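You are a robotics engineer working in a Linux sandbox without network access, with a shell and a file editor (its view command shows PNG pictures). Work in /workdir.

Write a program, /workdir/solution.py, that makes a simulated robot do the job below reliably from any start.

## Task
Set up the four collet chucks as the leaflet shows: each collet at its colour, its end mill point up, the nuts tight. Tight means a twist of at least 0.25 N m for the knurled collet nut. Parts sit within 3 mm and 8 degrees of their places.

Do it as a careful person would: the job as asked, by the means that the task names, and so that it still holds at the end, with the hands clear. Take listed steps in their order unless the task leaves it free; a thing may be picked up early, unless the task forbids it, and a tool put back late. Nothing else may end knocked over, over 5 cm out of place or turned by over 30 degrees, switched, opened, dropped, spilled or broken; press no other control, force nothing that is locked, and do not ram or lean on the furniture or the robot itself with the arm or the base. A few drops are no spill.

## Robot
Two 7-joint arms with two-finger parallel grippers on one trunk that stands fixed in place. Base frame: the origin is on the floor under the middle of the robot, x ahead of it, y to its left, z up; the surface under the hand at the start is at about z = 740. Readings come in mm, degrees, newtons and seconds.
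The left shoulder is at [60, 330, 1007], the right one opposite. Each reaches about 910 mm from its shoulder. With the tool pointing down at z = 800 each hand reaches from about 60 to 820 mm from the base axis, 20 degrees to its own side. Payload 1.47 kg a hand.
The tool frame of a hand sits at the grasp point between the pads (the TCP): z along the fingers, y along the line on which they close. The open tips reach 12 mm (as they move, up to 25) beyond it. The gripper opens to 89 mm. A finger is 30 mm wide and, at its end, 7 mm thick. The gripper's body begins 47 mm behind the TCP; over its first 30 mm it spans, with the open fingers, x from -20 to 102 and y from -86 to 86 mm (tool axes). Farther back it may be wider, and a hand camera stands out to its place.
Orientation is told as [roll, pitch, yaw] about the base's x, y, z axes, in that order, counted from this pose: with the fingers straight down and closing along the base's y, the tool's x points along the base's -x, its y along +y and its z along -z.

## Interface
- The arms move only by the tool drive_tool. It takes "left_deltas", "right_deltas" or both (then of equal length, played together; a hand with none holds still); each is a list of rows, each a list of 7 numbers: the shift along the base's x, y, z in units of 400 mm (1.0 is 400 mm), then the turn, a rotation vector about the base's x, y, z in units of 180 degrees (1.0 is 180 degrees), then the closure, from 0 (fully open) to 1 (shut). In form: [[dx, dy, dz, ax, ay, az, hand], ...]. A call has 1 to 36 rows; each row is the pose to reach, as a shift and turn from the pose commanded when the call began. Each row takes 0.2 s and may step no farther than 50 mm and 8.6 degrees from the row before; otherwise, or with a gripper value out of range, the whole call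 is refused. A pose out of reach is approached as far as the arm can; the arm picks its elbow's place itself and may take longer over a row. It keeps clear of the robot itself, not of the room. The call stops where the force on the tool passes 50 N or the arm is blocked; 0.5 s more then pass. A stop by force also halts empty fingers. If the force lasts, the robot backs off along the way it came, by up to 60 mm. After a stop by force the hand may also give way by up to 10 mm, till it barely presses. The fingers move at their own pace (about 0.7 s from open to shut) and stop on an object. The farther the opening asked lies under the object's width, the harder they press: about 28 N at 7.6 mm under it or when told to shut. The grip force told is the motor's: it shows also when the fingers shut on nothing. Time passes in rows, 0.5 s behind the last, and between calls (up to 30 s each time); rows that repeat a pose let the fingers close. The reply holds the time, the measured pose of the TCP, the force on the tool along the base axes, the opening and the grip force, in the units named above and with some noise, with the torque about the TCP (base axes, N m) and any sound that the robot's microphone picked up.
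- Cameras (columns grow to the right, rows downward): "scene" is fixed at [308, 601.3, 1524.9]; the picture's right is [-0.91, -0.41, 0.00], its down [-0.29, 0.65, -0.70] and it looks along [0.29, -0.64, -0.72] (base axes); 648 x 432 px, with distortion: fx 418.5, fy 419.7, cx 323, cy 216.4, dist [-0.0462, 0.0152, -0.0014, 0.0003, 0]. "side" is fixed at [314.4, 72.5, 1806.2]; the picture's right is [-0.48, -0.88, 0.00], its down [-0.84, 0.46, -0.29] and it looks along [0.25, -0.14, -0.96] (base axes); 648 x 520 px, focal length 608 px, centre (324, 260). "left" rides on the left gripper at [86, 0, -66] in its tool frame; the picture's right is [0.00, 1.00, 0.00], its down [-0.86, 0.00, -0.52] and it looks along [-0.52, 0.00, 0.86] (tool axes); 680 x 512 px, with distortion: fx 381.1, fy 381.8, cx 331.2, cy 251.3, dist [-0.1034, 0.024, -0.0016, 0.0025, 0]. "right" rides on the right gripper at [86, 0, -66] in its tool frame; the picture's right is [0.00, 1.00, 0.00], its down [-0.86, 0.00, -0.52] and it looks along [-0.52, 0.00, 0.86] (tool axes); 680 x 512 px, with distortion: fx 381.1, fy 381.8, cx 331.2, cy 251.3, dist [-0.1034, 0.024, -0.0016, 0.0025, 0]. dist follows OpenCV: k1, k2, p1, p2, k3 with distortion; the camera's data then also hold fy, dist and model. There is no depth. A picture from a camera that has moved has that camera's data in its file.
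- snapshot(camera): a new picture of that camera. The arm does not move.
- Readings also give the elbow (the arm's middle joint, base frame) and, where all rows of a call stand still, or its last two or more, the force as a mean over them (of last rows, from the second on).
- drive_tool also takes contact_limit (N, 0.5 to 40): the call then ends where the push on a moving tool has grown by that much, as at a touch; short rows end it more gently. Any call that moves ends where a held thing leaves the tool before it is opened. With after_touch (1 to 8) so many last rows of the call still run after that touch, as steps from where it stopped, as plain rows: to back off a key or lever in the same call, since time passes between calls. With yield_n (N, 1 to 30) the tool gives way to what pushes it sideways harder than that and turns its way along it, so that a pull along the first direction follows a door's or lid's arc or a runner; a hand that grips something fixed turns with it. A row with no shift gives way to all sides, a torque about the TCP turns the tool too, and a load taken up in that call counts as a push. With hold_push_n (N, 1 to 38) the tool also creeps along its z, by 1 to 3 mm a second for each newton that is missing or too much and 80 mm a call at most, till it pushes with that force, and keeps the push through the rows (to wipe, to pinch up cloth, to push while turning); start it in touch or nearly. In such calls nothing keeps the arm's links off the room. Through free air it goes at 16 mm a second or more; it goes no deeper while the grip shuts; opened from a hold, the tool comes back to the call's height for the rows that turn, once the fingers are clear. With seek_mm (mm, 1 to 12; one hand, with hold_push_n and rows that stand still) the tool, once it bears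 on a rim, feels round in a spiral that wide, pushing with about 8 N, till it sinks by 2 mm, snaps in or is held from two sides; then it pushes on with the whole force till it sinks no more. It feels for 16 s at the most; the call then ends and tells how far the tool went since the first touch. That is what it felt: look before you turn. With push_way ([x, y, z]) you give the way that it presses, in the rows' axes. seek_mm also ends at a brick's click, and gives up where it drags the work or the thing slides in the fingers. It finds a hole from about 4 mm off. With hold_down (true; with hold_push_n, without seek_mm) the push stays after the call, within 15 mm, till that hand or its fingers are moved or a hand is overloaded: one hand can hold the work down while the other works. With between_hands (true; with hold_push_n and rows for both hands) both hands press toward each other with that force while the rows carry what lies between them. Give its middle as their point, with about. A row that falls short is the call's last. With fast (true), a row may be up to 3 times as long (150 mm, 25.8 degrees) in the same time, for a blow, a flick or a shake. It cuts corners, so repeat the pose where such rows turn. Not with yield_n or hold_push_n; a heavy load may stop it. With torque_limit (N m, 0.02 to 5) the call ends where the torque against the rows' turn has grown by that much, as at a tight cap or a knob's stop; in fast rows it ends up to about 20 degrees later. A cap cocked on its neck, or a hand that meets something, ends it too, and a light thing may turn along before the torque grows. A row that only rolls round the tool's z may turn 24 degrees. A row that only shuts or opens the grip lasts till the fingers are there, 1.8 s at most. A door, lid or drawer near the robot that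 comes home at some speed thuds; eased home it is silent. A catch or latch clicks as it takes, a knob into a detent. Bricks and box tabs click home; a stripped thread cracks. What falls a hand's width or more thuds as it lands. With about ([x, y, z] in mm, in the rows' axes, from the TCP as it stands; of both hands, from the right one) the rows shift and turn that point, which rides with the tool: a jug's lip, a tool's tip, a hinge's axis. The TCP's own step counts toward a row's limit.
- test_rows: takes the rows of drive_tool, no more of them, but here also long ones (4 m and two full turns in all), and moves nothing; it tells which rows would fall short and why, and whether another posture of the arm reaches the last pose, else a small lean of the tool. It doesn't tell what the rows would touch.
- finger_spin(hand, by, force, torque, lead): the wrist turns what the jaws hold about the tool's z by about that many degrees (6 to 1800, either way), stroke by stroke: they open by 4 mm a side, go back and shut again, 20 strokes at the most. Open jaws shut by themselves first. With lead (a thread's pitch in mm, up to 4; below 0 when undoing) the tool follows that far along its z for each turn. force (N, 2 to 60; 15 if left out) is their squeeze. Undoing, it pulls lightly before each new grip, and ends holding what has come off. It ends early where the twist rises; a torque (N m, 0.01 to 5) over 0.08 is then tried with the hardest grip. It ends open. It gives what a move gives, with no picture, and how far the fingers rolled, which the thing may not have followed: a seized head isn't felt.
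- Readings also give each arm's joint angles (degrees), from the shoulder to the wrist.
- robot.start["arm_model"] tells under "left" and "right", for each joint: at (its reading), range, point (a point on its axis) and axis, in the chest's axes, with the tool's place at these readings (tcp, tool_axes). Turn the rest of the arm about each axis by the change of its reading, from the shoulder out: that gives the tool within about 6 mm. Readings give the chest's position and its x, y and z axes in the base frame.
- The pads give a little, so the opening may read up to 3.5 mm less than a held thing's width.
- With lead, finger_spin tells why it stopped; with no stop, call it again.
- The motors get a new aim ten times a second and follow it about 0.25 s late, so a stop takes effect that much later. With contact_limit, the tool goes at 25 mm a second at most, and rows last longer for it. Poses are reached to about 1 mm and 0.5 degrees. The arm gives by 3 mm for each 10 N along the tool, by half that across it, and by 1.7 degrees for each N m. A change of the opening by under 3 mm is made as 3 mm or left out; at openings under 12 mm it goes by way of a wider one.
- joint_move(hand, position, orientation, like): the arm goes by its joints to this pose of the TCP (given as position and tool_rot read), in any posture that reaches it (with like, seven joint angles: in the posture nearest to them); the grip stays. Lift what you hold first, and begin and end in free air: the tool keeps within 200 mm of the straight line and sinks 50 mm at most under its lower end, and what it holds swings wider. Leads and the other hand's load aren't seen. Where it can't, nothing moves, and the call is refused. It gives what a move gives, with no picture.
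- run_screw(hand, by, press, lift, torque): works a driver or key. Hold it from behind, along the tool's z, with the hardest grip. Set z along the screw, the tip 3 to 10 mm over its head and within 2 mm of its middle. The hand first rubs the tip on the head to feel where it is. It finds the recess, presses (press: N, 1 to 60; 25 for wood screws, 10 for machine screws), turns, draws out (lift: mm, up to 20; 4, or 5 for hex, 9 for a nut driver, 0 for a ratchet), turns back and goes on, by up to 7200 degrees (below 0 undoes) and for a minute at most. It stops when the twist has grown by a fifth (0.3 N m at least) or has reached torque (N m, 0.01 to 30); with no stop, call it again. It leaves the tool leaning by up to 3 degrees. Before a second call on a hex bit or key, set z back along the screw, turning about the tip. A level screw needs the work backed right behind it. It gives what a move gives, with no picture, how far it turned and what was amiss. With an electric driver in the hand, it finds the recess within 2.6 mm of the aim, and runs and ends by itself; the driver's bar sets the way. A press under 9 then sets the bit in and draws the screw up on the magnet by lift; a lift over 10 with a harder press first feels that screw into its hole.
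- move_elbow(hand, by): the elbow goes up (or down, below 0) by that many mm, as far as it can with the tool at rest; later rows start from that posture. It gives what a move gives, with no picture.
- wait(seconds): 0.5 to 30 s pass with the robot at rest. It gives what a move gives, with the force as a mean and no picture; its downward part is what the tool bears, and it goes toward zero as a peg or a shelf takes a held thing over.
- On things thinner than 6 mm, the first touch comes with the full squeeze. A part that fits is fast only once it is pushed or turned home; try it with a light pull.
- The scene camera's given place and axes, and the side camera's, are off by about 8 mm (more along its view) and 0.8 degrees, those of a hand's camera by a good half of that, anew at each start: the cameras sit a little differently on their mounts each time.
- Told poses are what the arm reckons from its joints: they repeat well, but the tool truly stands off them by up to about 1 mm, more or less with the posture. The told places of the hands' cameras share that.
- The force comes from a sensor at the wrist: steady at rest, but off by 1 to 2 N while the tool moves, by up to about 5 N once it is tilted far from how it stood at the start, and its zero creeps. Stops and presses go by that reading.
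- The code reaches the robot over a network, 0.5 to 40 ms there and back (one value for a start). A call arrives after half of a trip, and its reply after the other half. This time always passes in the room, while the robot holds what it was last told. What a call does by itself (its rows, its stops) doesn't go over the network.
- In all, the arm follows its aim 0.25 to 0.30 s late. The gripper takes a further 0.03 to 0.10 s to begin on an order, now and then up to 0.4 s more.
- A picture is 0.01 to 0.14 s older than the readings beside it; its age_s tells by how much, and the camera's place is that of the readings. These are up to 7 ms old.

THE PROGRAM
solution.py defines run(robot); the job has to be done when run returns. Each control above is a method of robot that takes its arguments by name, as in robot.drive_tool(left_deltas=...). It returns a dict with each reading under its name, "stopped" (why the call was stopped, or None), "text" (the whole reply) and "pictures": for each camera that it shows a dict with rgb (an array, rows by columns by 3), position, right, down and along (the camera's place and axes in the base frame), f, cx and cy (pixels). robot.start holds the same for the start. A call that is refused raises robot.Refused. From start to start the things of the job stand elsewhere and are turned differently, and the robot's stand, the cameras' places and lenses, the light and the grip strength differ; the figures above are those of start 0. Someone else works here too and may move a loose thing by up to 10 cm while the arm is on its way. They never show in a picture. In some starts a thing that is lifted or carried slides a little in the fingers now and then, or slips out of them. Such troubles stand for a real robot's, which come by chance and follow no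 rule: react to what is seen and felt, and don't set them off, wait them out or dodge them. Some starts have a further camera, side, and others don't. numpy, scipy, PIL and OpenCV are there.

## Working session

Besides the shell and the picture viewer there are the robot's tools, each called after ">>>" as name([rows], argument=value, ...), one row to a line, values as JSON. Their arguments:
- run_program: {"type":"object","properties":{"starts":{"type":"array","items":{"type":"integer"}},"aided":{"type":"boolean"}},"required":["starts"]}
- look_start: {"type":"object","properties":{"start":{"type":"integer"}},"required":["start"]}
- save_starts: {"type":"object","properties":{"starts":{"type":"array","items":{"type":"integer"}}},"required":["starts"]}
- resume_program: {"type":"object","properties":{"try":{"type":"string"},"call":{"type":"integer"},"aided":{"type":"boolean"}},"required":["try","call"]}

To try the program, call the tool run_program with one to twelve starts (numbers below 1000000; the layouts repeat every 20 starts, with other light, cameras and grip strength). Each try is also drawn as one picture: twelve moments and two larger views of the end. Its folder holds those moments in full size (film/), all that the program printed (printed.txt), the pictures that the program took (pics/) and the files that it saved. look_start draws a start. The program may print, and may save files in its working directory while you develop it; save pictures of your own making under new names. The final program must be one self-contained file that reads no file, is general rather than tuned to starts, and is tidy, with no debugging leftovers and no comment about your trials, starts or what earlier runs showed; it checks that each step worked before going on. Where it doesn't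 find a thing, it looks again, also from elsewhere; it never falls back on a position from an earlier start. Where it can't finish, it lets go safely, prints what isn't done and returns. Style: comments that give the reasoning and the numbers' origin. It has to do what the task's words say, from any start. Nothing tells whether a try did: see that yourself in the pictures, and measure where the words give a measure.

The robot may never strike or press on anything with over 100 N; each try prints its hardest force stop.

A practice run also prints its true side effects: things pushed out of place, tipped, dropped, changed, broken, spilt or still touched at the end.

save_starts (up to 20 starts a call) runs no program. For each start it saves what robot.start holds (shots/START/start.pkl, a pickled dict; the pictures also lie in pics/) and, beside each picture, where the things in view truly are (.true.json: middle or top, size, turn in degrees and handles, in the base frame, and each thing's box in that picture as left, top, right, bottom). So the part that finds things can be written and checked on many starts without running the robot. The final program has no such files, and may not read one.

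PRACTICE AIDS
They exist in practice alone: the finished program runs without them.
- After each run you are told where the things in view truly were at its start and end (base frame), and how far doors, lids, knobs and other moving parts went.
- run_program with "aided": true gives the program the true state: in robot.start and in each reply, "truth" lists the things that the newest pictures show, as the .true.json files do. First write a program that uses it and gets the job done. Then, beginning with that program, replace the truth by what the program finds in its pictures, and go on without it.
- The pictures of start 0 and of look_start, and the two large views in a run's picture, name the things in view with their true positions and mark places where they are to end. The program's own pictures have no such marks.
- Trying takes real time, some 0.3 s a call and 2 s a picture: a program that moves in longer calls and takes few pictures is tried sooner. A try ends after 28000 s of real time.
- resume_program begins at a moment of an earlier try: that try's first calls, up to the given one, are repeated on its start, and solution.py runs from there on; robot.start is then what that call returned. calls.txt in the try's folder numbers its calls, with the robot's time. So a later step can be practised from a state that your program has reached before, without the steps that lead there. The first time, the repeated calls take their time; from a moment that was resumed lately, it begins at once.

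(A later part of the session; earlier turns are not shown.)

```bash
cd /workdir && cat src/h_job.py | head -420
```

```text
# ---------------------------------------------------------------- the job

TIGHT = 0.5   # N m, twice what the task asks
THREAD_PITCH = 1.5
# The push (N) at which a part counts as touching; the sensor errs by up to 2 N on the move.
TOUCH = {"chuck": 6.0, "collet": 4.0, "mill": 3.0, "nut": 4.0}


class Job:
    def __init__(self, robot):
        self.robot, self.bench = robot, Bench()
        self.arms = [Arm(robot, "left"), Arm(robot, "right")]
        self.parked, self.tight = set(), set()
        self.calibrated, self.block_home = False, None
        self.misses = []    # stances in which a grasp has failed, so that the next try differs
        self.stale = True   # whether the bench has to be looked over before the next step

    # ------------------------------------------------------------ getting about

    def go(self, arm, stance, opening=None):
        """Bring the hand to where it comes in for a stance, with the other arm out of the way."""
        for other in self.arms:
            if other is not arm and other not in self.parked:
                self.park(other)
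        self.travel(arm, stance, opening)

    def travel(self, arm, stance, opening=None):
        self.parked.discard(arm)
        for refusals in range(8):
            start, postures, end = Room(self.bench).route(arm, stance, refusals)
            if np.linalg.norm(start.above - arm.p) > 5:
                arm.move(start.above)
            try:
                for q in postures:
                    arm.swing(q)
            except self.robot.Refused:
                others = list(arm.postures(stance.above, stance.R))
                if refusals and others:
                    stance = stance._replace(q=others[refusals % len(others)])
                continue
            if np.linalg.norm(end.above - stance.above) > 5 or opening not in (None, arm.opening):
                arm.move(stance.above, stance.R, opening)
            return
        raise Trouble(f"the robot refuses every way for the {arm.side} arm")

    def park(self, arm):
        places = [arm.rest + inward * arm.sense * LEFT for inward in (0, 50, 100)]
        stance = Room(self.bench).best_stance(arm, [Stance(0, p, tool_axes(180), p) for p in places])
        if not stance:
            raise Trouble(f"the {arm.side} arm has no room to wait")
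        self.travel(arm, stance)
        self.parked.add(arm)

    def shoot(self, arm):
        picture = self.robot.snapshot(camera=arm.side)["pictures"][arm.side]
        return View(picture, arm.mount, hand_boxes(round(arm.width))[2] @ arm.R.T + arm.p)

    def look(self, arm, sights):
        """Views of (target, distance, side, slant) sights; a side counts from the direction away from the shoulder."""
        views = []
        for target, distance, side, slant in sights:
            stance = Room(self.bench).lookout(arm, target, distance, bearing(target - arm.shoulder) + side, slant)
            if stance:
                self.go(arm, stance, None if arm.grasp else FULL_OPENING)
                views.append(self.shoot(arm))
        return views

    def nearest_arm(self, point):
        return min(self.arms, key=lambda arm: np.linalg.norm(arm.shoulder - point))

    # ------------------------------------------------------------ finding things

    def sweep(self, slant=0):
        """Views of the whole bench from 320 mm, each arm taking its own half."""
        places = ((450, 50), (640, 60), (650, 240), (650, 420), (600, 540), (450, 420), (450, 230))
        return [view for arm in sorted(self.arms, key=lambda arm: arm in self.parked)
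                for view in self.look(arm, [(np.array([x, -arm.sense * y, TABLE]), 320, 0, slant) for x, y in places])]

    def calibrate(self, views):
        """Find how the cameras sit on their mounts, from these views and from more of the block, taken from five sides."""
        bench, views = self.bench, list(views)
        for arm in sorted(self.arms, key=lambda arm: arm in self.parked):
            offset = bench.fixtures["block"].place([0, 0, 0]) - arm.shoulder
            target = at_height(arm.shoulder + offset * min(1, 620 / np.linalg.norm(flat(offset))), FIXTURES["block"][2])
            views += self.look(arm, [(target, distance, side, slant) for distance, side, slant in
                                     ((230, -120, 26), (230, -60, 0), (260, 0, 30), (230, 60, 0), (230, 120, 26))])
        bench.veil(views)
        if calibrate(list(bench.fixtures.values()), [arm.mount for arm in self.arms], views) < 0.5:   # 0.7 to 0.9 is usual
            for arm in self.arms:
                arm.mount[:] = 0
            raise Trouble("the cameras don't agree on the block, the tray and the rack")
        bench.measure(views)
        self.calibrated = True

    def survey(self, slant=0):
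        """Look over the whole bench, and find the fixtures and the loose parts."""
        bench, views = self.bench, self.sweep(slant)
        for name in FIXTURES:
            bench.locate(name, views)
        if not bench.mat.any():
            bench.measure(views)
        if "block" not in bench.fixtures:
            raise Trouble("the setting block isn't in view")
        if not self.calibrated:
            self.calibrate(views)
        if "tray" in bench.fixtures and sum(part.shape.kind == "mill" for part in bench.fitted()) < 4:
            # From straight above, a standing end mill is a mere dot.
            middle = bench.fixtures["tray"].place([0, 0, 15])
            views += self.look(self.nearest_arm(middle), [(middle, 230, side, 30) for side in (-70, 70, 180)])
        bench.take_stock(views)

    def inspect(self, part):
        """Find out from three sides how a stray part lies, and whether it is there at all."""
        bench, spot = self.bench, part.middle()
        views = self.look(self.nearest_arm(spot), [(spot, 190, side, 28) for side in (-110, 0, 110)])
        bench.parts.remove(part)
        known = list(bench.parts)
        bench.take_stock(views, near=spot)
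        found = [new for new in bench.parts if new not in known and new.score > 0.42]
        for new in found:
            new.sure = True
        bench.parts = known + found
        if not any(new.name == part.name for new in found):
            bench.ghosts.append(part)

    # ------------------------------------------------------------ the block

    def bring_block(self):
        """Draw the block nearer if a socket is beyond both arms. It slides in the jaws on the way, so this may take a few goes."""
        block = self.bench.fixtures["block"]
        if self.block_home is None:
            self.block_home = block.pose
        for _ in range(5):
            if stretch(block, block.pose, self.arms) < COMFORT:
                return
            room = Room(self.bench)
            holds = ((goal, [(stance.cost + (arm in self.parked), arm, stance) for arm in self.arms
                             for stance in [room.block_hold(arm, goal)] if stance])
                     for goal in room.block_goals(self.arms, self.block_home)[:6])
            goal, choices = next(((goal, choices) for goal, choices in holds if choices), (None, None))
            if not choices:
                return
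            self.drag(*min(choices, key=lambda choice: choice[0])[1:], goal)
            block = self.bench.fixtures["block"]

    def drag(self, arm, stance, goal):
        block = self.bench.fixtures["block"]
        self.go(arm, stance, FULL_OPENING)
        self.check(block, [self.shoot(arm)])
        arm.move(stance.p + 45 * UP)
        self.close_on(arm, stance.p, 2 * block.width)
        start = arm.p
        held = block.local(start)
        length = np.linalg.norm(block.place(held, goal) - start) + 2 * abs(goal[2] - block.pose[2])
        arm.drive(dragged(block, arm.aim_p, arm.aim_R, goal, 2 + int(length / 6)))
        # The arm gives under the drag, so it is asked for the rest once more, and then relaxed before it lets go.
        arm.drive(arm.line(arm.aim_p + flat(block.place(held, goal) - arm.p), step=6))
        arm.drive(arm.line(arm.p, arm.R))
        block.pose = goal
        arm.move(opening=FULL_OPENING)
        arm.move(arm.aim_p + 90 * UP)
        if self.bench.locate("block", self.look(arm, [(block.place([0, 0, 0]), 250, side, 20) for side in (-100, 100)])) < 0.5:
            raise Trouble("the block isn't seen after the drag")

    def check(self, fixture, views, others=()):
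        """Make sure that a fixture still stands where it did, as far as the views can tell."""
        self.bench.veil(views, others)
        if self.bench.track(fixture, views) == 0:
            raise Trouble(f"the {fixture.name} isn't where it was")

    # ------------------------------------------------------------ taking a part

    def plan(self, part, socket):
        """The best arm, stance and grasp to take a part: such that it can be fitted to the socket,
        or, with no socket given, such that it can be set down on the bench in a better way."""
        room, best, endings = Room(self.bench, part), None, {}

        def ending(arm, grasp):
            key = (arm, *np.round(grasp.foot / 3), *np.round(10 * grasp.axis), grasp.opening)
            if key not in endings:
                endings[key] = room.best_stance(arm, room.set_downs(arm, grasp) if socket is None else room.fittings(grasp, socket))
            return endings[key]

        def repeats(stance):
            return sum(np.linalg.norm(stance.p - miss.p) < 12 and np.linalg.norm(turn_between(stance.R, miss.R)) < 25 for miss in self.misses)

        # Fingers along the axis hold best, and the camera sees more from the head's side.
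        if socket is None:
            families = [(0.02 * abs(lean) + 2 * (lean < 0), side_holds(part, lean)) for lean in range(-165, 181, 15)] + [(10, end_holds(part))]
        elif part.name == "chuck" and self.stands_in(part, socket):   # only an upright hand can turn it onto its keys
            families = [(0, side_holds(part, 0))]
        else:
            families = [(0.12 * abs(lean) + 2 * (lean < 0), side_holds(part, lean)) for lean in range(-90, 91, 15)]
        for penalty, holds in sorted(families, key=lambda family: family[0]):
            if best and penalty > best[0]:
                break
            options = room.grasps(part, holds)
            grasps = {id(stance.p): grasp for stance, grasp in options}
            stances = [stance._replace(cost=stance.cost + 12 * repeats(stance)) for stance, _ in options]
            for arm in self.arms:
                stance = room.best_stance(arm, stances, lambda stance, _: ending(arm, grasps[id(stance.p)]))
                if stance:
                    grasp = grasps[id(stance.p)]
                    cost = penalty + stance.cost + ending(arm, grasp).cost
                    if not best or cost < best[0]:
                        best = (cost, arm, stance, grasp)
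        return best and best[1:]

    def close_on(self, arm, p, width, grounded=False):
        """Come down to p and shut the jaws on something of this width; grounded, with the tips just off the bench."""
        came_from, lunge = arm.aim_p, (tip_reach(width) - tip_reach(arm.opening)) * grounded   # the tips advance as the jaws shut
        touched = arm.feel(p - (4 + lunge) * grounded * UP, 3.5)
        if arm.p[2] + lunge > p[2] + 4:
            arm.move(came_from)
            raise Trouble(f"the {arm.side} hand met something on its way in")
        if touched or grounded:
            arm.move(arm.p + (lunge + 0.6) * UP)
        arm.grip(0)
        # The pads give a little, but the end mills differ by only 2 mm.
        found, (under, over) = arm.width, (0.9, 0.9) if width < 15 else (3.5, 1.5)
        if not width - under < found < width + over:
            arm.grip(min(max(width, found) + 12, FULL_OPENING))
            arm.move(came_from)
            raise Misfit(f"the {arm.side} hand found {found:.1f} mm in place of {width:.1f}")

    def last_look(self, arm, part):
        """Someone may have moved the part, and the arm's small errors show from here."""
        bench, view, holder = self.bench, self.shoot(arm), self.bench.holder(part)
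        if holder:
            self.check(holder, [view])
        eye = view.pose()[0]
        bench.veil([view], [other for other in bench.parts if other.socket is None
                            and np.linalg.norm(other.middle() - eye) < np.linalg.norm(part.middle() - eye)])
        # One view shows a short part's place on its support; of others, only where they are across the view.
        squat = abs(part.axis[2]) > 0.99 and part.shape.kind != "mill"
        if np.mean(view.shows(part.surface())) > 0.4 and bench.slide(part, [view], 4.5, [AHEAD, LEFT] if squat else [unit(flat(arm.R[:, 1]))]) < 0.24:
            raise Trouble(f"the {part.name} isn't where it was")

    def take(self, arm, stance, grasp):
        bench, part = self.bench, grasp.part
        planned, holder = part.foot, bench.holder(part)
        self.misses.append(stance)   # till the jaws have shut on the part
        self.go(arm, stance, grasp.opening)
        self.last_look(arm, part)
        shift = part.foot - planned
        arm.move(stance.above + shift, stance.R)
        try:
            self.close_on(arm, stance.p + shift, grasp.width, Room(bench).hand_floor_gap(stance.p, stance.R, grasp.width) < 2)
        except Misfit:
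            bench.ghosts.append(part)
            raise
        self.misses.pop()
        grasp.note(part, arm.p, arm.R)
        bench.parts.remove(part)
        arm.grasp = grasp
        out = bench.way_out(part)
        if out.any():
            arm.move(arm.aim_p + out + 2 * UP, step=8)
        arm.move(arm.aim_p + (30 + (HOLE_DEPTH.get((holder.name, part.shape.kind), 0) if holder else 0)) * UP, step=12)
        if abs(arm.width - grasp.width) > 4:
            arm.grasp = None
            raise Trouble(f"the {part.name} didn't stay in the {arm.side} hand")

    def check_hold(self, arm, view):
        """A part may have slid or swung between the pads. One view is no finer than the grasp's own record,
        so that stands unless the picture clearly speaks against it."""
        view.hide_behind([])
        part = arm.grasp.carried(arm.p, arm.R)
        across, closing, along = arm.R.T
        pads = arm.p + along * (tip_reach(arm.grasp.width) - 10)
        moves = np.array(list(itertools.product((0, -3, 3), (0, -2, -4, -6, -9, -12, 3), range(-24, 25, 3))), float)
        tilts = np.array([turn(closing * angle) for angle in moves[:, 2]])
        feet, axes = pads + moves[:, :2] @ [across, UP] + tilts @ (part.foot - pads), tilts @ part.axis
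        best = np.argmax(part.shape.rate([view], feet, axes, 2.0) - np.abs(moves) @ [0.01, 0.004, 0.003])
        slid = part.moved(feet[best], axes[best])
        slid.fit([view], (3, 2, 1.5), np.array([[*across / 4, 0, 0, 0], [*UP, 0, 0, 0], [0, 0, 0, *closing]]), pads)
        before, after = part.shape.rate([view], np.array([part.foot, slid.foot]), np.array([part.axis, slid.axis]), 1.0)
        if after > before + 0.1:
            arm.grasp.note(slid, arm.p, arm.R)

    def let_go(self, arm):
        """Open the jaws round a part that rests on something, and draw the hand up. Gives the part."""
        part = arm.grasp.carried(arm.p, arm.R)
        opening, arm.grasp = arm.grasp.opening, None
        arm.grip(opening)
        arm.move(arm.aim_p + 50 * UP)
        return part

    def set_down(self, arm):
        """Leave what the hand holds on a free spot of the bench."""
        room = Room(self.bench)
        stance = room.best_stance(arm, room.set_downs(arm, arm.grasp))
        if not stance:
            raise Trouble(f"there is no place to set the {arm.grasp.part.name} down")
        self.go(arm, stance)
        arm.feel(stance.p - 12 * UP, TOUCH[arm.grasp.part.shape.kind])
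        self.bench.parts.append(self.let_go(arm))

    # ------------------------------------------------------------ fitting a part

    def proud(self, arm):
        """How far the held part stands over its seat."""
        return arm.grasp.carried(arm.p, arm.R).foot[2] - SEATS[arm.grasp.part.shape.kind]

    def lower(self, arm, socket, stance):
        """Line the held part up over its socket and lower it till it touches. True if it went in."""
        bench, block, kind = self.bench, self.bench.fixtures["block"], arm.grasp.part.shape.kind
        view = self.shoot(arm)
        self.check_hold(arm, view)
        self.check(block, [view], [arm.grasp.carried(arm.p, arm.R)])
        p, R = arm.grasp.pose(bench.seat(kind, socket), UP, stance.R[:, 1])
        above = p + stance.above - stance.p
        arm.move(above, R)
        arm.feel(p - 3 * UP, TOUCH[kind])
        if self.proud(arm) > SLACK[kind] + 1:   # on a rim: feel round for the hole
            arm.drive([(arm.aim_p, arm.aim_R)] * 3, hold_push_n=5, seek_mm=4, push_way=[0, 0, -1])
        if self.proud(arm) < SLACK[kind] + 1:
            return True
        arm.move(at_height(arm.aim_p, above[2]))
        return False

    def find_keys(self, arm):
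        """A chuck that rests on the keys is turned under a light push till its slots drop over them."""
        sense = -np.sign(arm.q[6] or 1) * np.sign(arm.forward(arm.q)[3][6, 2])   # the way the wrist has most room
        for _ in range(2):
            arm.drive(arm.line(R=turn(UP * sense * 93) @ arm.aim_R, angle=2.6), hold_push_n=5, torque_limit=0.25)
            if self.proud(arm) < 4:
                break
        # Ease off the key's flank, so that it can sink all the way.
        arm.drive(arm.line(R=turn(UP * sense * -2) @ arm.aim_R, angle=0.7) + [(arm.aim_p, turn(UP * sense * -2) @ arm.aim_R)] * 3, hold_push_n=6)

    def height_seen(self, arm, part, socket, expected=None):
        """How far over its seat the part is seen to stand in the socket; None if it isn't there.
        Two slanting views decide, unless the view from where the hand is bears out an expected height."""
        bench, block, kind = self.bench, self.bench.fixtures["block"], part.shape.kind
        across = block.pose[2] + 90 - bearing(block.socket(socket) - arm.shoulder)
        sights = [(bench.seat(kind, socket) + 0.8 * part.shape.length * UP, 190, across + side, 45) for side in (0, 180)]
        for closely in (False, True)[expected is None:]:
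            views = self.look(arm, sights) if closely else [self.shoot(arm)]
            if not views:
                return None
            part.foot, part.axis = bench.seat(kind, socket), UP
            self.check(block, views, [part])
            bench.veil(views, but=part)
            part.foot = bench.seat(kind, socket) + 4.5 * UP
            mark = bench.slide(part, views, 7.5, [UP])
            height = part.foot[2] - SEATS[kind]
            if closely or mark > 0.27 and abs(height - expected) < 2:
                return height if mark > 0.2 else None

    def confirm(self, arm, part, socket, expected=None):
        """Count a part as fitted if it is seen on its seat. One that stands proud is left to be taken and put in once more."""
        kind, height = part.shape.kind, self.height_seen(arm, part, socket, expected)
        if height is None:
            self.bench.ghosts.append(part)
            raise Trouble(f"the {kind} isn't seen in the {COLOURS[socket]} socket")
        part.sure = True
        if height < UNTURNED[kind][0] + 3:
            part.socket, part.foot = socket, self.bench.seat(kind, socket)

    def put_in(self, arm, socket):
        bench, room, kind = self.bench, Room(self.bench), arm.grasp.part.shape.kind
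        stance = room.best_stance(arm, room.fittings(arm.grasp, socket))
        if not stance:
            raise Trouble(f"the {arm.side} arm can't bring the {kind} to its socket")
        self.go(arm, stance)
        if not any(self.lower(arm, socket, stance) for _ in range(3)):
            raise Trouble(f"the {kind} doesn't go into the {COLOURS[socket]} socket")
        if kind == "chuck" and arm.grasp.lean() < 8 and self.proud(arm) > 2:
            self.find_keys(arm)
        # The other parts drop home by themselves, but a chuck does only where it was felt to.
        expected = None if kind == "chuck" and (arm.grasp.lean() > 8 or abs(self.proud(arm)) > 1.5) else UNTURNED[kind][0]
        bench.parts.append(self.let_go(arm))
        self.confirm(arm, bench.parts[-1], socket, expected)

    def tighten(self, socket):
        """Run a nut down its thread until the wrist feels the twist."""
        bench, block = self.bench, self.bench.fixtures["block"]
        nut = next(part for part in bench.fitted(socket) if part.name == "nut")
        hold, room, stances = nut.shape.holds[0], Room(bench, nut), []
        opening = hold.width + 16
        for angle in range(0, 360, 15):
            p, R = bench.seat("nut", socket) + (NUT_ON_THREAD + hold.lowest + tip_reach(hold.width)) * UP, tool_axes(block.pose[2] + angle)
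            # The strokes roll the hand to and fro, past the neighbours.
            gap = min(room.way_gap(p, turn(UP * roll) @ R, UP, opening) for roll in range(-60, 61, 20))
            stances.append(Stance(max(10 - gap, 0), p, R, p + 45 * UP))
        choices = [(stance.cost + 3 * (arm in self.parked), arm, stance) for arm in self.arms
                   for stance in [room.best_stance(arm, stances, lambda _, q: abs(q[6]) < 110)] if stance]
        if not choices:
            raise Trouble(f"no arm reaches the {COLOURS[socket]} nut")
        _, arm, stance = min(choices, key=lambda choice: choice[0])
        self.go(arm, stance, opening)
        self.check(block, [self.shoot(arm)])
        p = at_height(block.socket(socket), stance.p[2])
        arm.move(p + 45 * UP, stance.R)
        self.close_on(arm, p, hold.width)
        stop = None
        for _ in range(4):   # the thread takes some 1250 degrees, and one call gives about 1000
            stop = arm.spin(by=1800, force=25, torque=TIGHT, lead=THREAD_PITCH)["stopped"]
            if stop:
                break
        arm.move(arm.aim_p + 50 * UP)
        height = self.height_seen(arm, nut, socket, 0.0)
        if stop and "torque asked" in stop and height is not None and height < 2:
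            nut.foot = bench.seat("nut", socket)
            self.tight.add(socket)
            return
        if stop and height is not None:   # tight before it was down, so it is crossed and has to come off again
            self.go(arm, stance, opening)
            self.close_on(arm, p, hold.width)
            arm.spin(by=-1400, force=40, lead=-THREAD_PITCH)
            arm.grip(opening)
            arm.move(arm.aim_p + 50 * UP)
        nut.socket = None
        raise Trouble(f"the {COLOURS[socket]} nut didn't come down tight")

    # ------------------------------------------------------------ the steps

    def stands_in(self, part, socket):
```

```bash
cd /workdir && sed -n 420,520p src/h_job.py; cat src/f_bench.py
```

```text
    def stands_in(self, part, socket):
        return part.axis[2] > 0.9 and np.linalg.norm(part.foot - self.bench.seat(part.shape.kind, socket)) < 15

    def advance(self, kind, socket):
        """Take one step toward having a part of this kind fitted in the socket."""
        bench, name = self.bench, part_name(kind, socket)
        if len(bench.fitted(socket)) == len(KINDS):
            self.tighten(socket)
            return
        loose = [part for part in bench.parts if part.socket is None]
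        # Whatever is in the socket or on it comes first, then those that are easy to take.
        loose = [part for part in loose if bench.blocks(part, kind, socket)] or [part for part in loose if part.name == name]
        if not loose:
            raise Trouble(f"no {name} is in view")
        loose.sort(key=lambda part: (not part.sure, -part.axis[2]))
        for part in loose:
            if not part.sure:
                if part.name == name and self.stands_in(part, socket):
                    self.confirm(self.nearest_arm(part.foot), part, socket)
                else:
                    self.inspect(part)
                return
            plan = part.name == name and self.plan(part, socket)
            if plan:
                self.take(*plan)
                self.put_in(plan[0], socket)
                return
        for part in loose:
            plan = self.plan(part, None)
            if plan:
                self.take(*plan)
                self.set_down(plan[0])
                return
        raise Trouble(f"no hand gets at the {loose[0].name}")

    def regroup(self, slant):
        """Start afresh from what can be seen, with empty hands."""
        for arm in self.arms:
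            if arm.grasp:
                self.set_down(arm)
            elif not self.bench.fixtures:   # an arm may start out with its elbow right at a wall
                away = Room(self.bench).off_the_wall(arm)
                if np.any(away != arm.q):
                    arm.swing(away)
        self.survey(slant)
        self.bring_block()

    def due(self, socket):
        """The kind of part whose step is next at a socket; None once its nut is tight."""
        return None if socket in self.tight else KINDS[min(len(self.bench.fitted(socket)), len(KINDS) - 1)]

    def work_on(self, kind, socket):
        """Carry one of the leaflet's steps through, looking afresh after every mishap."""
        mishaps = 0
        for _ in range(16):
            if self.due(socket) != kind or mishaps > 3:
                return
            try:
                if self.stale:
                    self.regroup(slant=25 * (mishaps // 2))
                    self.stale = False
                self.advance(kind, socket)
            except (Trouble, self.robot.Refused) as trouble:
                print(f"{kind} for the {COLOURS[socket]} socket: {trouble}; looking again")
                mishaps, self.stale = mishaps + 1, True

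    def withdraw(self):
        """Leave the bench with empty hands."""
        for arm in self.arms:
            try:
                if arm.grasp:
                    self.set_down(arm)
                if arm not in self.parked:
                    self.park(arm)
            except (Trouble, self.robot.Refused) as trouble:
                print(f"while withdrawing: {trouble}")

    def run(self):
        # A step that had to be put off gets further turns, as the parts that were in its way go to their places.
        for kind in 2 * KINDS:
            for socket in 2 * tuple(range(4)):
                self.work_on(kind, socket)
        self.withdraw()
        for socket in range(4):
            print(f"The {COLOURS[socket]} chuck is " + (f"NOT DONE, from its {self.due(socket)} on." if self.due(socket) else "set up."))


def run(robot):
    Job(robot).run()

# ---------------------------------------------------------------- the bench and all that is on it

KINDS = ("chuck", "collet", "mill", "nut")   # in the leaflet's order
# Height of each part's foot when it is fitted, and how deep it stands in a fixture's holes.
SEATS = {"chuck": 754.0, "collet": 833.0, "mill": 833.0, "nut": 850.0}
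NUT_ON_THREAD = 4.0   # a nut that is set on and not yet turned stands this much higher
UNTURNED = {"chuck": (0, KEY_HEIGHT), "collet": (0,), "mill": (0,), "nut": (NUT_ON_THREAD,)}
HOLE_DEPTH = {("tray", "collet"): 10, ("tray", "mill"): 10, ("rack", "chuck"): 48, ("block", "chuck"): 48}
TRAY_COLUMNS, TRAY_ROWS, RACK_PITCH = (-102, -34, 34, 102), {"mill": 62, "collet": 2, "nut": 64}, 40


def part_name(kind, socket):
    return f"{COLOURS[socket]} {kind}" if kind in ("collet", "mill") else kind


class Bench:
    CELL = 4.0

    def __init__(self):
        self.shapes = make_shapes()
        self.fixtures, self.parts, self.ghosts = {}, [], []
        self.grid = area_grid(self.CELL)
        self.low, self.high = np.array([250.0, -515.0]), np.array([950.0, 515.0])   # cautious bounds till it is measured
        self.mat = np.zeros(self.grid.shape[:2], bool)
        self.leaflet = np.zeros(self.grid.shape[:2], np.float32)

    def cell(self, points):
        index = np.round((points[..., :2] - AREA[0]) / self.CELL).astype(int)
        return tuple(np.clip(index[..., k], 0, self.mat.shape[k] - 1) for k in (0, 1))

    def inside(self, points, margin=0.0):
        return np.all((points[..., :2] > self.low + margin) & (points[..., :2] < self.high - margin), axis=-1)

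    def measure(self, views):
        """The bench reaches as far as its green mat. The leaflet is the large pale patch on it."""
        plane = self.grid + UP * TABLE
        mat, pale, count = np.zeros((3, *self.mat.shape))
        for view in views:
            view.hide_behind([fixture.box(25) for fixture in self.fixtures.values()])
            pixels = view.project(plane)
            seen = view.shows(plane, pixels)
            mat, count = mat + seen * view.pick(view.likeness("mat"), pixels), count + seen
            pale = np.maximum(pale, seen * view.pick(view.likeness("bright"), pixels))
        self.mat = mat > 150 * np.maximum(count, 1)
        wide = ndimage.binary_opening(self.mat, np.ones((9, 9)))
        if wide.sum() < 10000:
            raise Trouble("the bench isn't in view")
        inside = self.grid[np.ix_(wide.sum(axis=1) > 60, wide.sum(axis=0) > 15)][..., :2]
        self.low, self.high = inside[0, 0], np.array([self.high[0], inside[-1, -1, 1]])   # its back is out of reach
        paper = ndimage.binary_closing((pale > 100) & ~self.mat & self.inside(self.grid), np.ones((5, 11)))   # over its print
        paper = ndimage.binary_dilation(ndimage.binary_opening(paper, np.ones((9, 25))), np.ones((5, 9)))
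        # It leans back from its lower edge by 20 degrees or more, and is about 300 mm high.
        behind = np.cumsum(np.maximum.accumulate(paper, axis=0), axis=0) * self.CELL
        self.leaflet = np.minimum(behind / math.tan(math.radians(20)), 320).astype(np.float32)

    def locate(self, name, views):
        """Find a fixture, where it was or anywhere else; gives the share of its edges that was found."""
        guesses = [guess for guess in (self.fixtures.get(name), find_fixture(name, views)) if guess]
        if not guesses:
            return 0.0
        for view in views:
            view.hide_behind([])
        shares = [guess.fit(views, (10, 6, 3, 2)) for guess in guesses]
        self.fixtures[name] = guesses[int(np.argmax(shares))]
        self.follow_block()
        return max(shares)

    def support(self, points, kind=None, upright=False):
        """Height of what lies under each point; an upright part may stand deeper, in a hole."""
        level = np.full(points.shape[:-1], TABLE)
        for name, fixture in self.fixtures.items():
            local = np.abs(fixture.local(points))
            over = (local[..., 0] < fixture.length) & (local[..., 1] < fixture.width)
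            if name == "block":
                level[(local[..., 0] < BLOCK_PLATE[0]) & (local[..., 1] < BLOCK_PLATE[1])] = BLOCK_PLATE[2]
            if name == "rack":   # open underneath
                over &= points[..., 2] > fixture.top - 25
            level = np.where(over, fixture.top - HOLE_DEPTH.get((name, kind), 0) * upright, level)
        return level

    def holder(self, part):
        """The fixture that a part stands in or lies on, if any."""
        for fixture in self.fixtures.values():
            x, y, z = fixture.local(part.middle())
            if abs(x) < fixture.length and abs(y) < fixture.width and z > -10:
                return fixture
        return None

    def way_out(self, part):
        """The level shift along its axis that brings a lying part out from under the rack's top."""
        rack, points = self.fixtures.get("rack"), part.surface()
        if not rack or self.holder(part) or abs(part.axis[2]) > 0.7:
            return np.zeros(3)
        shifts = (distance * sign * unit(flat(part.axis)) for distance in range(0, 200, 5) for sign in (1, -1))
        return next((shift for shift in shifts if not np.all(np.abs(rack.local(points + shift)[:, :2]) < [rack.length + 5, rack.width + 5], axis=1).any()),
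                    np.zeros(3))

    def track(self, fixture, views):
        """Correct a fixture's pose, and that of all it carries, from close by. Gives the share of its edges that
        was found where it should be, or None if too little of it is in view."""
        points = fixture.place(fixture.edges[:, :3])
        if sum(view.shows(points).sum() for view in views) < 35:
            return None
        before, riders = fixture.pose, [(part, fixture.local(part.foot)) for part in self.parts if self.holder(part) is fixture]
        share = fixture.fit(views, (8, 5, 3, 2), [1, 1, 15])   # a close view of one end tells little about the yaw
        if share < 0.4 or np.abs(fixture.place(fixture.edges[:, :3]) - points).max() > 7:
            fixture.pose = before
            return 0.0
        for part, local in riders:
            part.foot = fixture.place(local)
        return share

    def fitted(self, socket=None):
        return [part for part in self.parts if part.socket is not None and socket in (None, part.socket)]

    def seat(self, kind, socket):
        return at_height(self.fixtures["block"].socket(socket), SEATS[kind])

    def blocks(self, part, kind, socket):
        """Whether a loose part is in the way of fitting one of this kind."""
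        offsets = part.surface() - self.seat(kind, socket)
        return np.any((np.hypot(*offsets.T[:2]) < 16) & (offsets[:, 2] > 0))

    def follow_block(self):
        for part in self.fitted():
            part.foot = at_height(self.seat(part.shape.kind, part.socket), part.foot[2])

    def missing(self):
        return Counter(part_name(kind, socket) for kind in KINDS for socket in range(4)) - Counter(part.name for part in self.parts)

    def veil(self, views, others=(), but=None):
        """Tell the views what is hidden in them: by the fixtures' tops, the fitted parts but one, and these others."""
        solids = [fixture.corners() for fixture in self.fixtures.values()]
        for part in [*(part for part in self.fitted() if part is not but), *others]:
            points = part.surface()
            # A chuck is far from convex, so it goes in as its nose and its flange.
            solids += [points[part.shape.radius_at((points - part.foot) @ part.axis) > 20], points[(points - part.foot) @ part.axis > 66]] \
                if part.shape.kind == "chuck" else [points]
        for view in views:
            view.hide_behind(solids)

    def unexplained(self, view, with_block):
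        """The view's cover, widened by all that is known: what lies beyond the bench, the leaflet, the parts, the block."""
        bare = np.uint8(255) * (self.inside(self.grid, 6) & (self.leaflet == 0))
        bare = cv2.warpPerspective(bare, view.plane(AREA[0], TABLE, self.CELL), view.free.shape[::-1], flags=cv2.INTER_NEAREST)
        known = [part.surface() for part in self.parts]
        if with_block:
            block = self.fixtures["block"]
            for a, b, top in ((block.length, block.width, block.top), BLOCK_PLATE):
                known.append(block.place(box_corners((-a - 2, -b - 2, TABLE - block.top), (a + 2, b + 2, top + 2 - block.top))))
        for points in known:
            view.paint(bare, points, 0)
        return np.maximum(view.cover, 255 - bare)

    def rate(self, shape, views, feet, axes, blur=1.0):
        """A mark for each pose of a loose part, about 0.5 to 1 for a true one: sunk into something it loses much, afloat a little."""
        middles, upright = feet + axes * shape.length / 2, np.abs(axes[:, 2]) > 0.96
        under = middles[:, 2] - shape.rest_height(axes)
        gap = under - self.support(middles, shape.kind, upright)
        afloat = np.minimum(np.abs(gap), np.abs(under - self.support(middles)))
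        return shape.rate(views, feet, axes, blur) - 0.02 * np.maximum(-gap - 3, 0) - 0.005 * np.clip(afloat - 3, 0, 30)

    def judge(self, part, views):
        part.score = float(self.rate(part.shape, views, part.foot[None], part.axis[None])[0])
        return part.score

    def slide(self, part, views, reach, directions=(AHEAD, LEFT)):
        """Shift a part along these directions, by up to reach, to where it matches the views best; gives its mark there."""
        directions = np.array(directions)
        shifts = np.array(list(itertools.product(np.arange(-reach, reach + 0.1, 1.5), repeat=len(directions)))) @ directions
        marks = part.shape.rate(views, part.foot + shifts, np.tile(part.axis, (len(shifts), 1)), 2.0)
        part.foot = part.foot + shifts[np.argmax(marks - 0.004 * np.linalg.norm(shifts, axis=1))]
        part.fit(views, (3, 2, 1.5), np.c_[3.3 * directions, 0 * directions])
        return float(part.shape.rate(views, part.foot[None], part.axis[None], 1.0)[0])

    def search(self, name, views, spot, height):
        """The likeliest pose of a part whose axis, at this height over its foot, passes the spot.
        Guesses at every attitude climb side by side, and the weaker ones drop out round by round."""
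        shape, rng = self.shapes[name], np.random.default_rng(0)
        z = np.linspace(-0.99, 0.99, 60)
        axes = np.vstack([ring(z, np.sqrt(1 - z * z), 2.4 * np.arange(60)), ring(0, 1, np.radians(np.arange(0, 360, 6))), [UP] * 10, [-UP] * 6])
        points = np.tile(spot, (len(axes), 1))
        resting = self.support(spot) + shape.rest_height(axes) + (height - shape.length / 2) * axes[:, 2]
        points[::2, 2] = resting[::2]
        lever = max(height, shape.length - height, 25)
        for tries, shift, tilt, blur, keep in ((10, 4, 0, 3.0, 36), (20, 3, 3, 3.0, 16), (32, 1.8, 1.8, 1.0, 8), (40, 1, 1, 1.0, 3)):
            noise = rng.normal(size=(len(axes), tries, 7))
            noise[:, 0] = 0
            new_axes = unit(axes[:, None] + noise[..., :3] * tilt / lever)
            new_points = points[:, None] + shift * (noise[..., 3:6] + noise[..., 6:] * axes[:, None] * lever / 35)
            score = self.rate(shape, views, (new_points - height * new_axes).reshape(-1, 3), new_axes.reshape(-1, 3), blur).reshape(-1, tries)
            kept = np.argsort(-score.max(axis=1))[:keep]
            axes, points = (array[kept, score.argmax(axis=1)[kept]] for array in (new_axes, new_points))
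        parts = [Part(name, shape, point - height * axis, axis) for point, axis in zip(points, axes)]
        for part in parts:
            part.fit(views, (3, 2, 1.5))
        return self.settled(max(parts, key=lambda part: self.judge(part, views)), views)

    def settled(self, part, views):
        """Pictures leave height and tilt loose; if resting squarely on its support fits about as well, the part does that."""
        shape, middle, standing = part.shape, part.middle(), abs(part.axis[2]) > 0.8
        rise = np.sign(part.axis[2]) if standing else shape.lying_rise
        level = float(self.support(middle))
        if abs(part.axis[2] - rise) > 0.35 or not standing and self.support(np.array([part.foot, part.at(shape.length)])).max() > level:
            return part
        axis = math.sqrt(1 - rise ** 2) * heading(bearing(part.axis)) + rise * UP
        guesses = [part.moved(at_height(middle, z + shape.rest_height(axis)) - axis * shape.length / 2, axis)
                   for z in {level, float(self.support(middle, shape.kind, standing))}]
        for guess in guesses:
            self.slide(guess, views, 6)
            guess.fit(views, (3, 2, 1.5), np.diag([3.3, 3.3, 0, 0, 0, 10])[[0, 1, 5]])
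        best = max(guesses, key=lambda guess: self.judge(guess, views))
        return best if best.score > part.score - 0.06 else part

    def standing(self, name, views, feet):
        """Guesses for a part that stands upright at about one of these places."""
        guesses = []
        for foot in feet:
            part = Part(name, self.shapes[name], foot, UP)
            good = best_views(views, part.at(0.7 * part.shape.length))
            if good:
                part.score = self.slide(part, good, 3)
                guesses.append(part)
        return guesses

    def homes(self, kind):
        """The places where parts of a kind are kept. The tray's outline doesn't tell which way round it stands."""
        holder, holes = ("rack", itertools.product((-RACK_PITCH, RACK_PITCH), repeat=2)) if kind == "chuck" \
            else ("tray", itertools.product(TRAY_COLUMNS, (-TRAY_ROWS[kind], TRAY_ROWS[kind])))
        return [self.fixtures[holder].place([x, y, -HOLE_DEPTH.get((holder, kind), 0)]) for x, y in holes if holder in self.fixtures]

    def open_seats(self, kind):
        """The places on the block where a part of this kind would come to rest if it were let go over them."""
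        return [self.seat(kind, socket) + rise * UP for socket in range(4) if len(self.fitted(socket)) == KINDS.index(kind)
                for rise in UNTURNED[kind]]

    def strays(self, views, low, high, with_block, count):
        """Guesses for the missing parts, from the clearest few patches of their markers that nothing known explains."""
        covers, volumes, guesses = [self.unexplained(view, with_block) for view in views], {}, []
        for name, number in self.missing().items():
            for colour, height, radius in self.shapes[name].markers:
                if colour not in volumes:
                    volumes[colour] = colour_volume(views, covers, colour, low, high)
                spots = marker_spots(volumes[colour], radius, low)
                spots = spots[(self.leaflet[self.cell(spots + 10 * AHEAD)] == 0) & (spots[:, 2] > self.support(spots) + 1)]
                for spot in spots[:count + number - 1]:
                    good = best_views(views, spot)
                    if good:
                        guesses.append(self.search(name, good, spot, height))
        return guesses

    def adopt(self, guesses, least):
        """Take the best guesses as the missing parts, if they reach the least mark and are in no other's place."""
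        # A stray chuck shows the slots that its outline lacks, which costs it some of its mark. What once proved false counts less.
        marks = [guess.score + 0.12 * (guess.name == "chuck" and not guess.sure)
                 - 0.2 * sum(ghost.name == guess.name and ghost.overlaps(guess) for ghost in self.ghosts) for guess in guesses]
        for mark, guess in sorted(zip(marks, guesses), key=lambda pair: -pair[0]):
            if mark > least and self.missing()[guess.name] and self.inside(guess.middle()) \
                    and not any(guess.overlaps(part) for part in self.parts):
                self.parts.append(guess)

    def take_stock(self, views, near=None, reach=60.0):
        """Forget the loose parts that the views show (near a place, if one is given), and find all missing ones afresh."""
        self.veil(views)
        low, high = self.low, self.high
        if near is not None:
            low, high = np.maximum(low, near[:2] - reach), np.minimum(high, near[:2] + reach)
        else:
            self.parts = [part for part in self.parts if part.socket is not None or len(best_views(views, part.middle())) < 2]

        def standing(places):
            return [guess for name in self.missing() for guess in self.standing(
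                name, views, [foot for foot in places(self.shapes[name].kind) if np.all((foot[:2] > low) & (foot[:2] < high))])]

        stored = standing(self.homes)
        for guess in stored:
            guess.sure = True
        self.adopt(stored, 0.3)   # an empty hole gets 0.2
        # What is clear is taken first, as each part found makes the fainter ones stand out.
        guesses = standing(self.open_seats)
        for with_block, count, least in ((True, 4, 0.6), (True, 6, 0.5), (False, 6, 0.25)):
            if self.missing():
                guesses += self.strays(views, low, high, with_block, count if near is None else 2)
                self.adopt(guesses, least)
```

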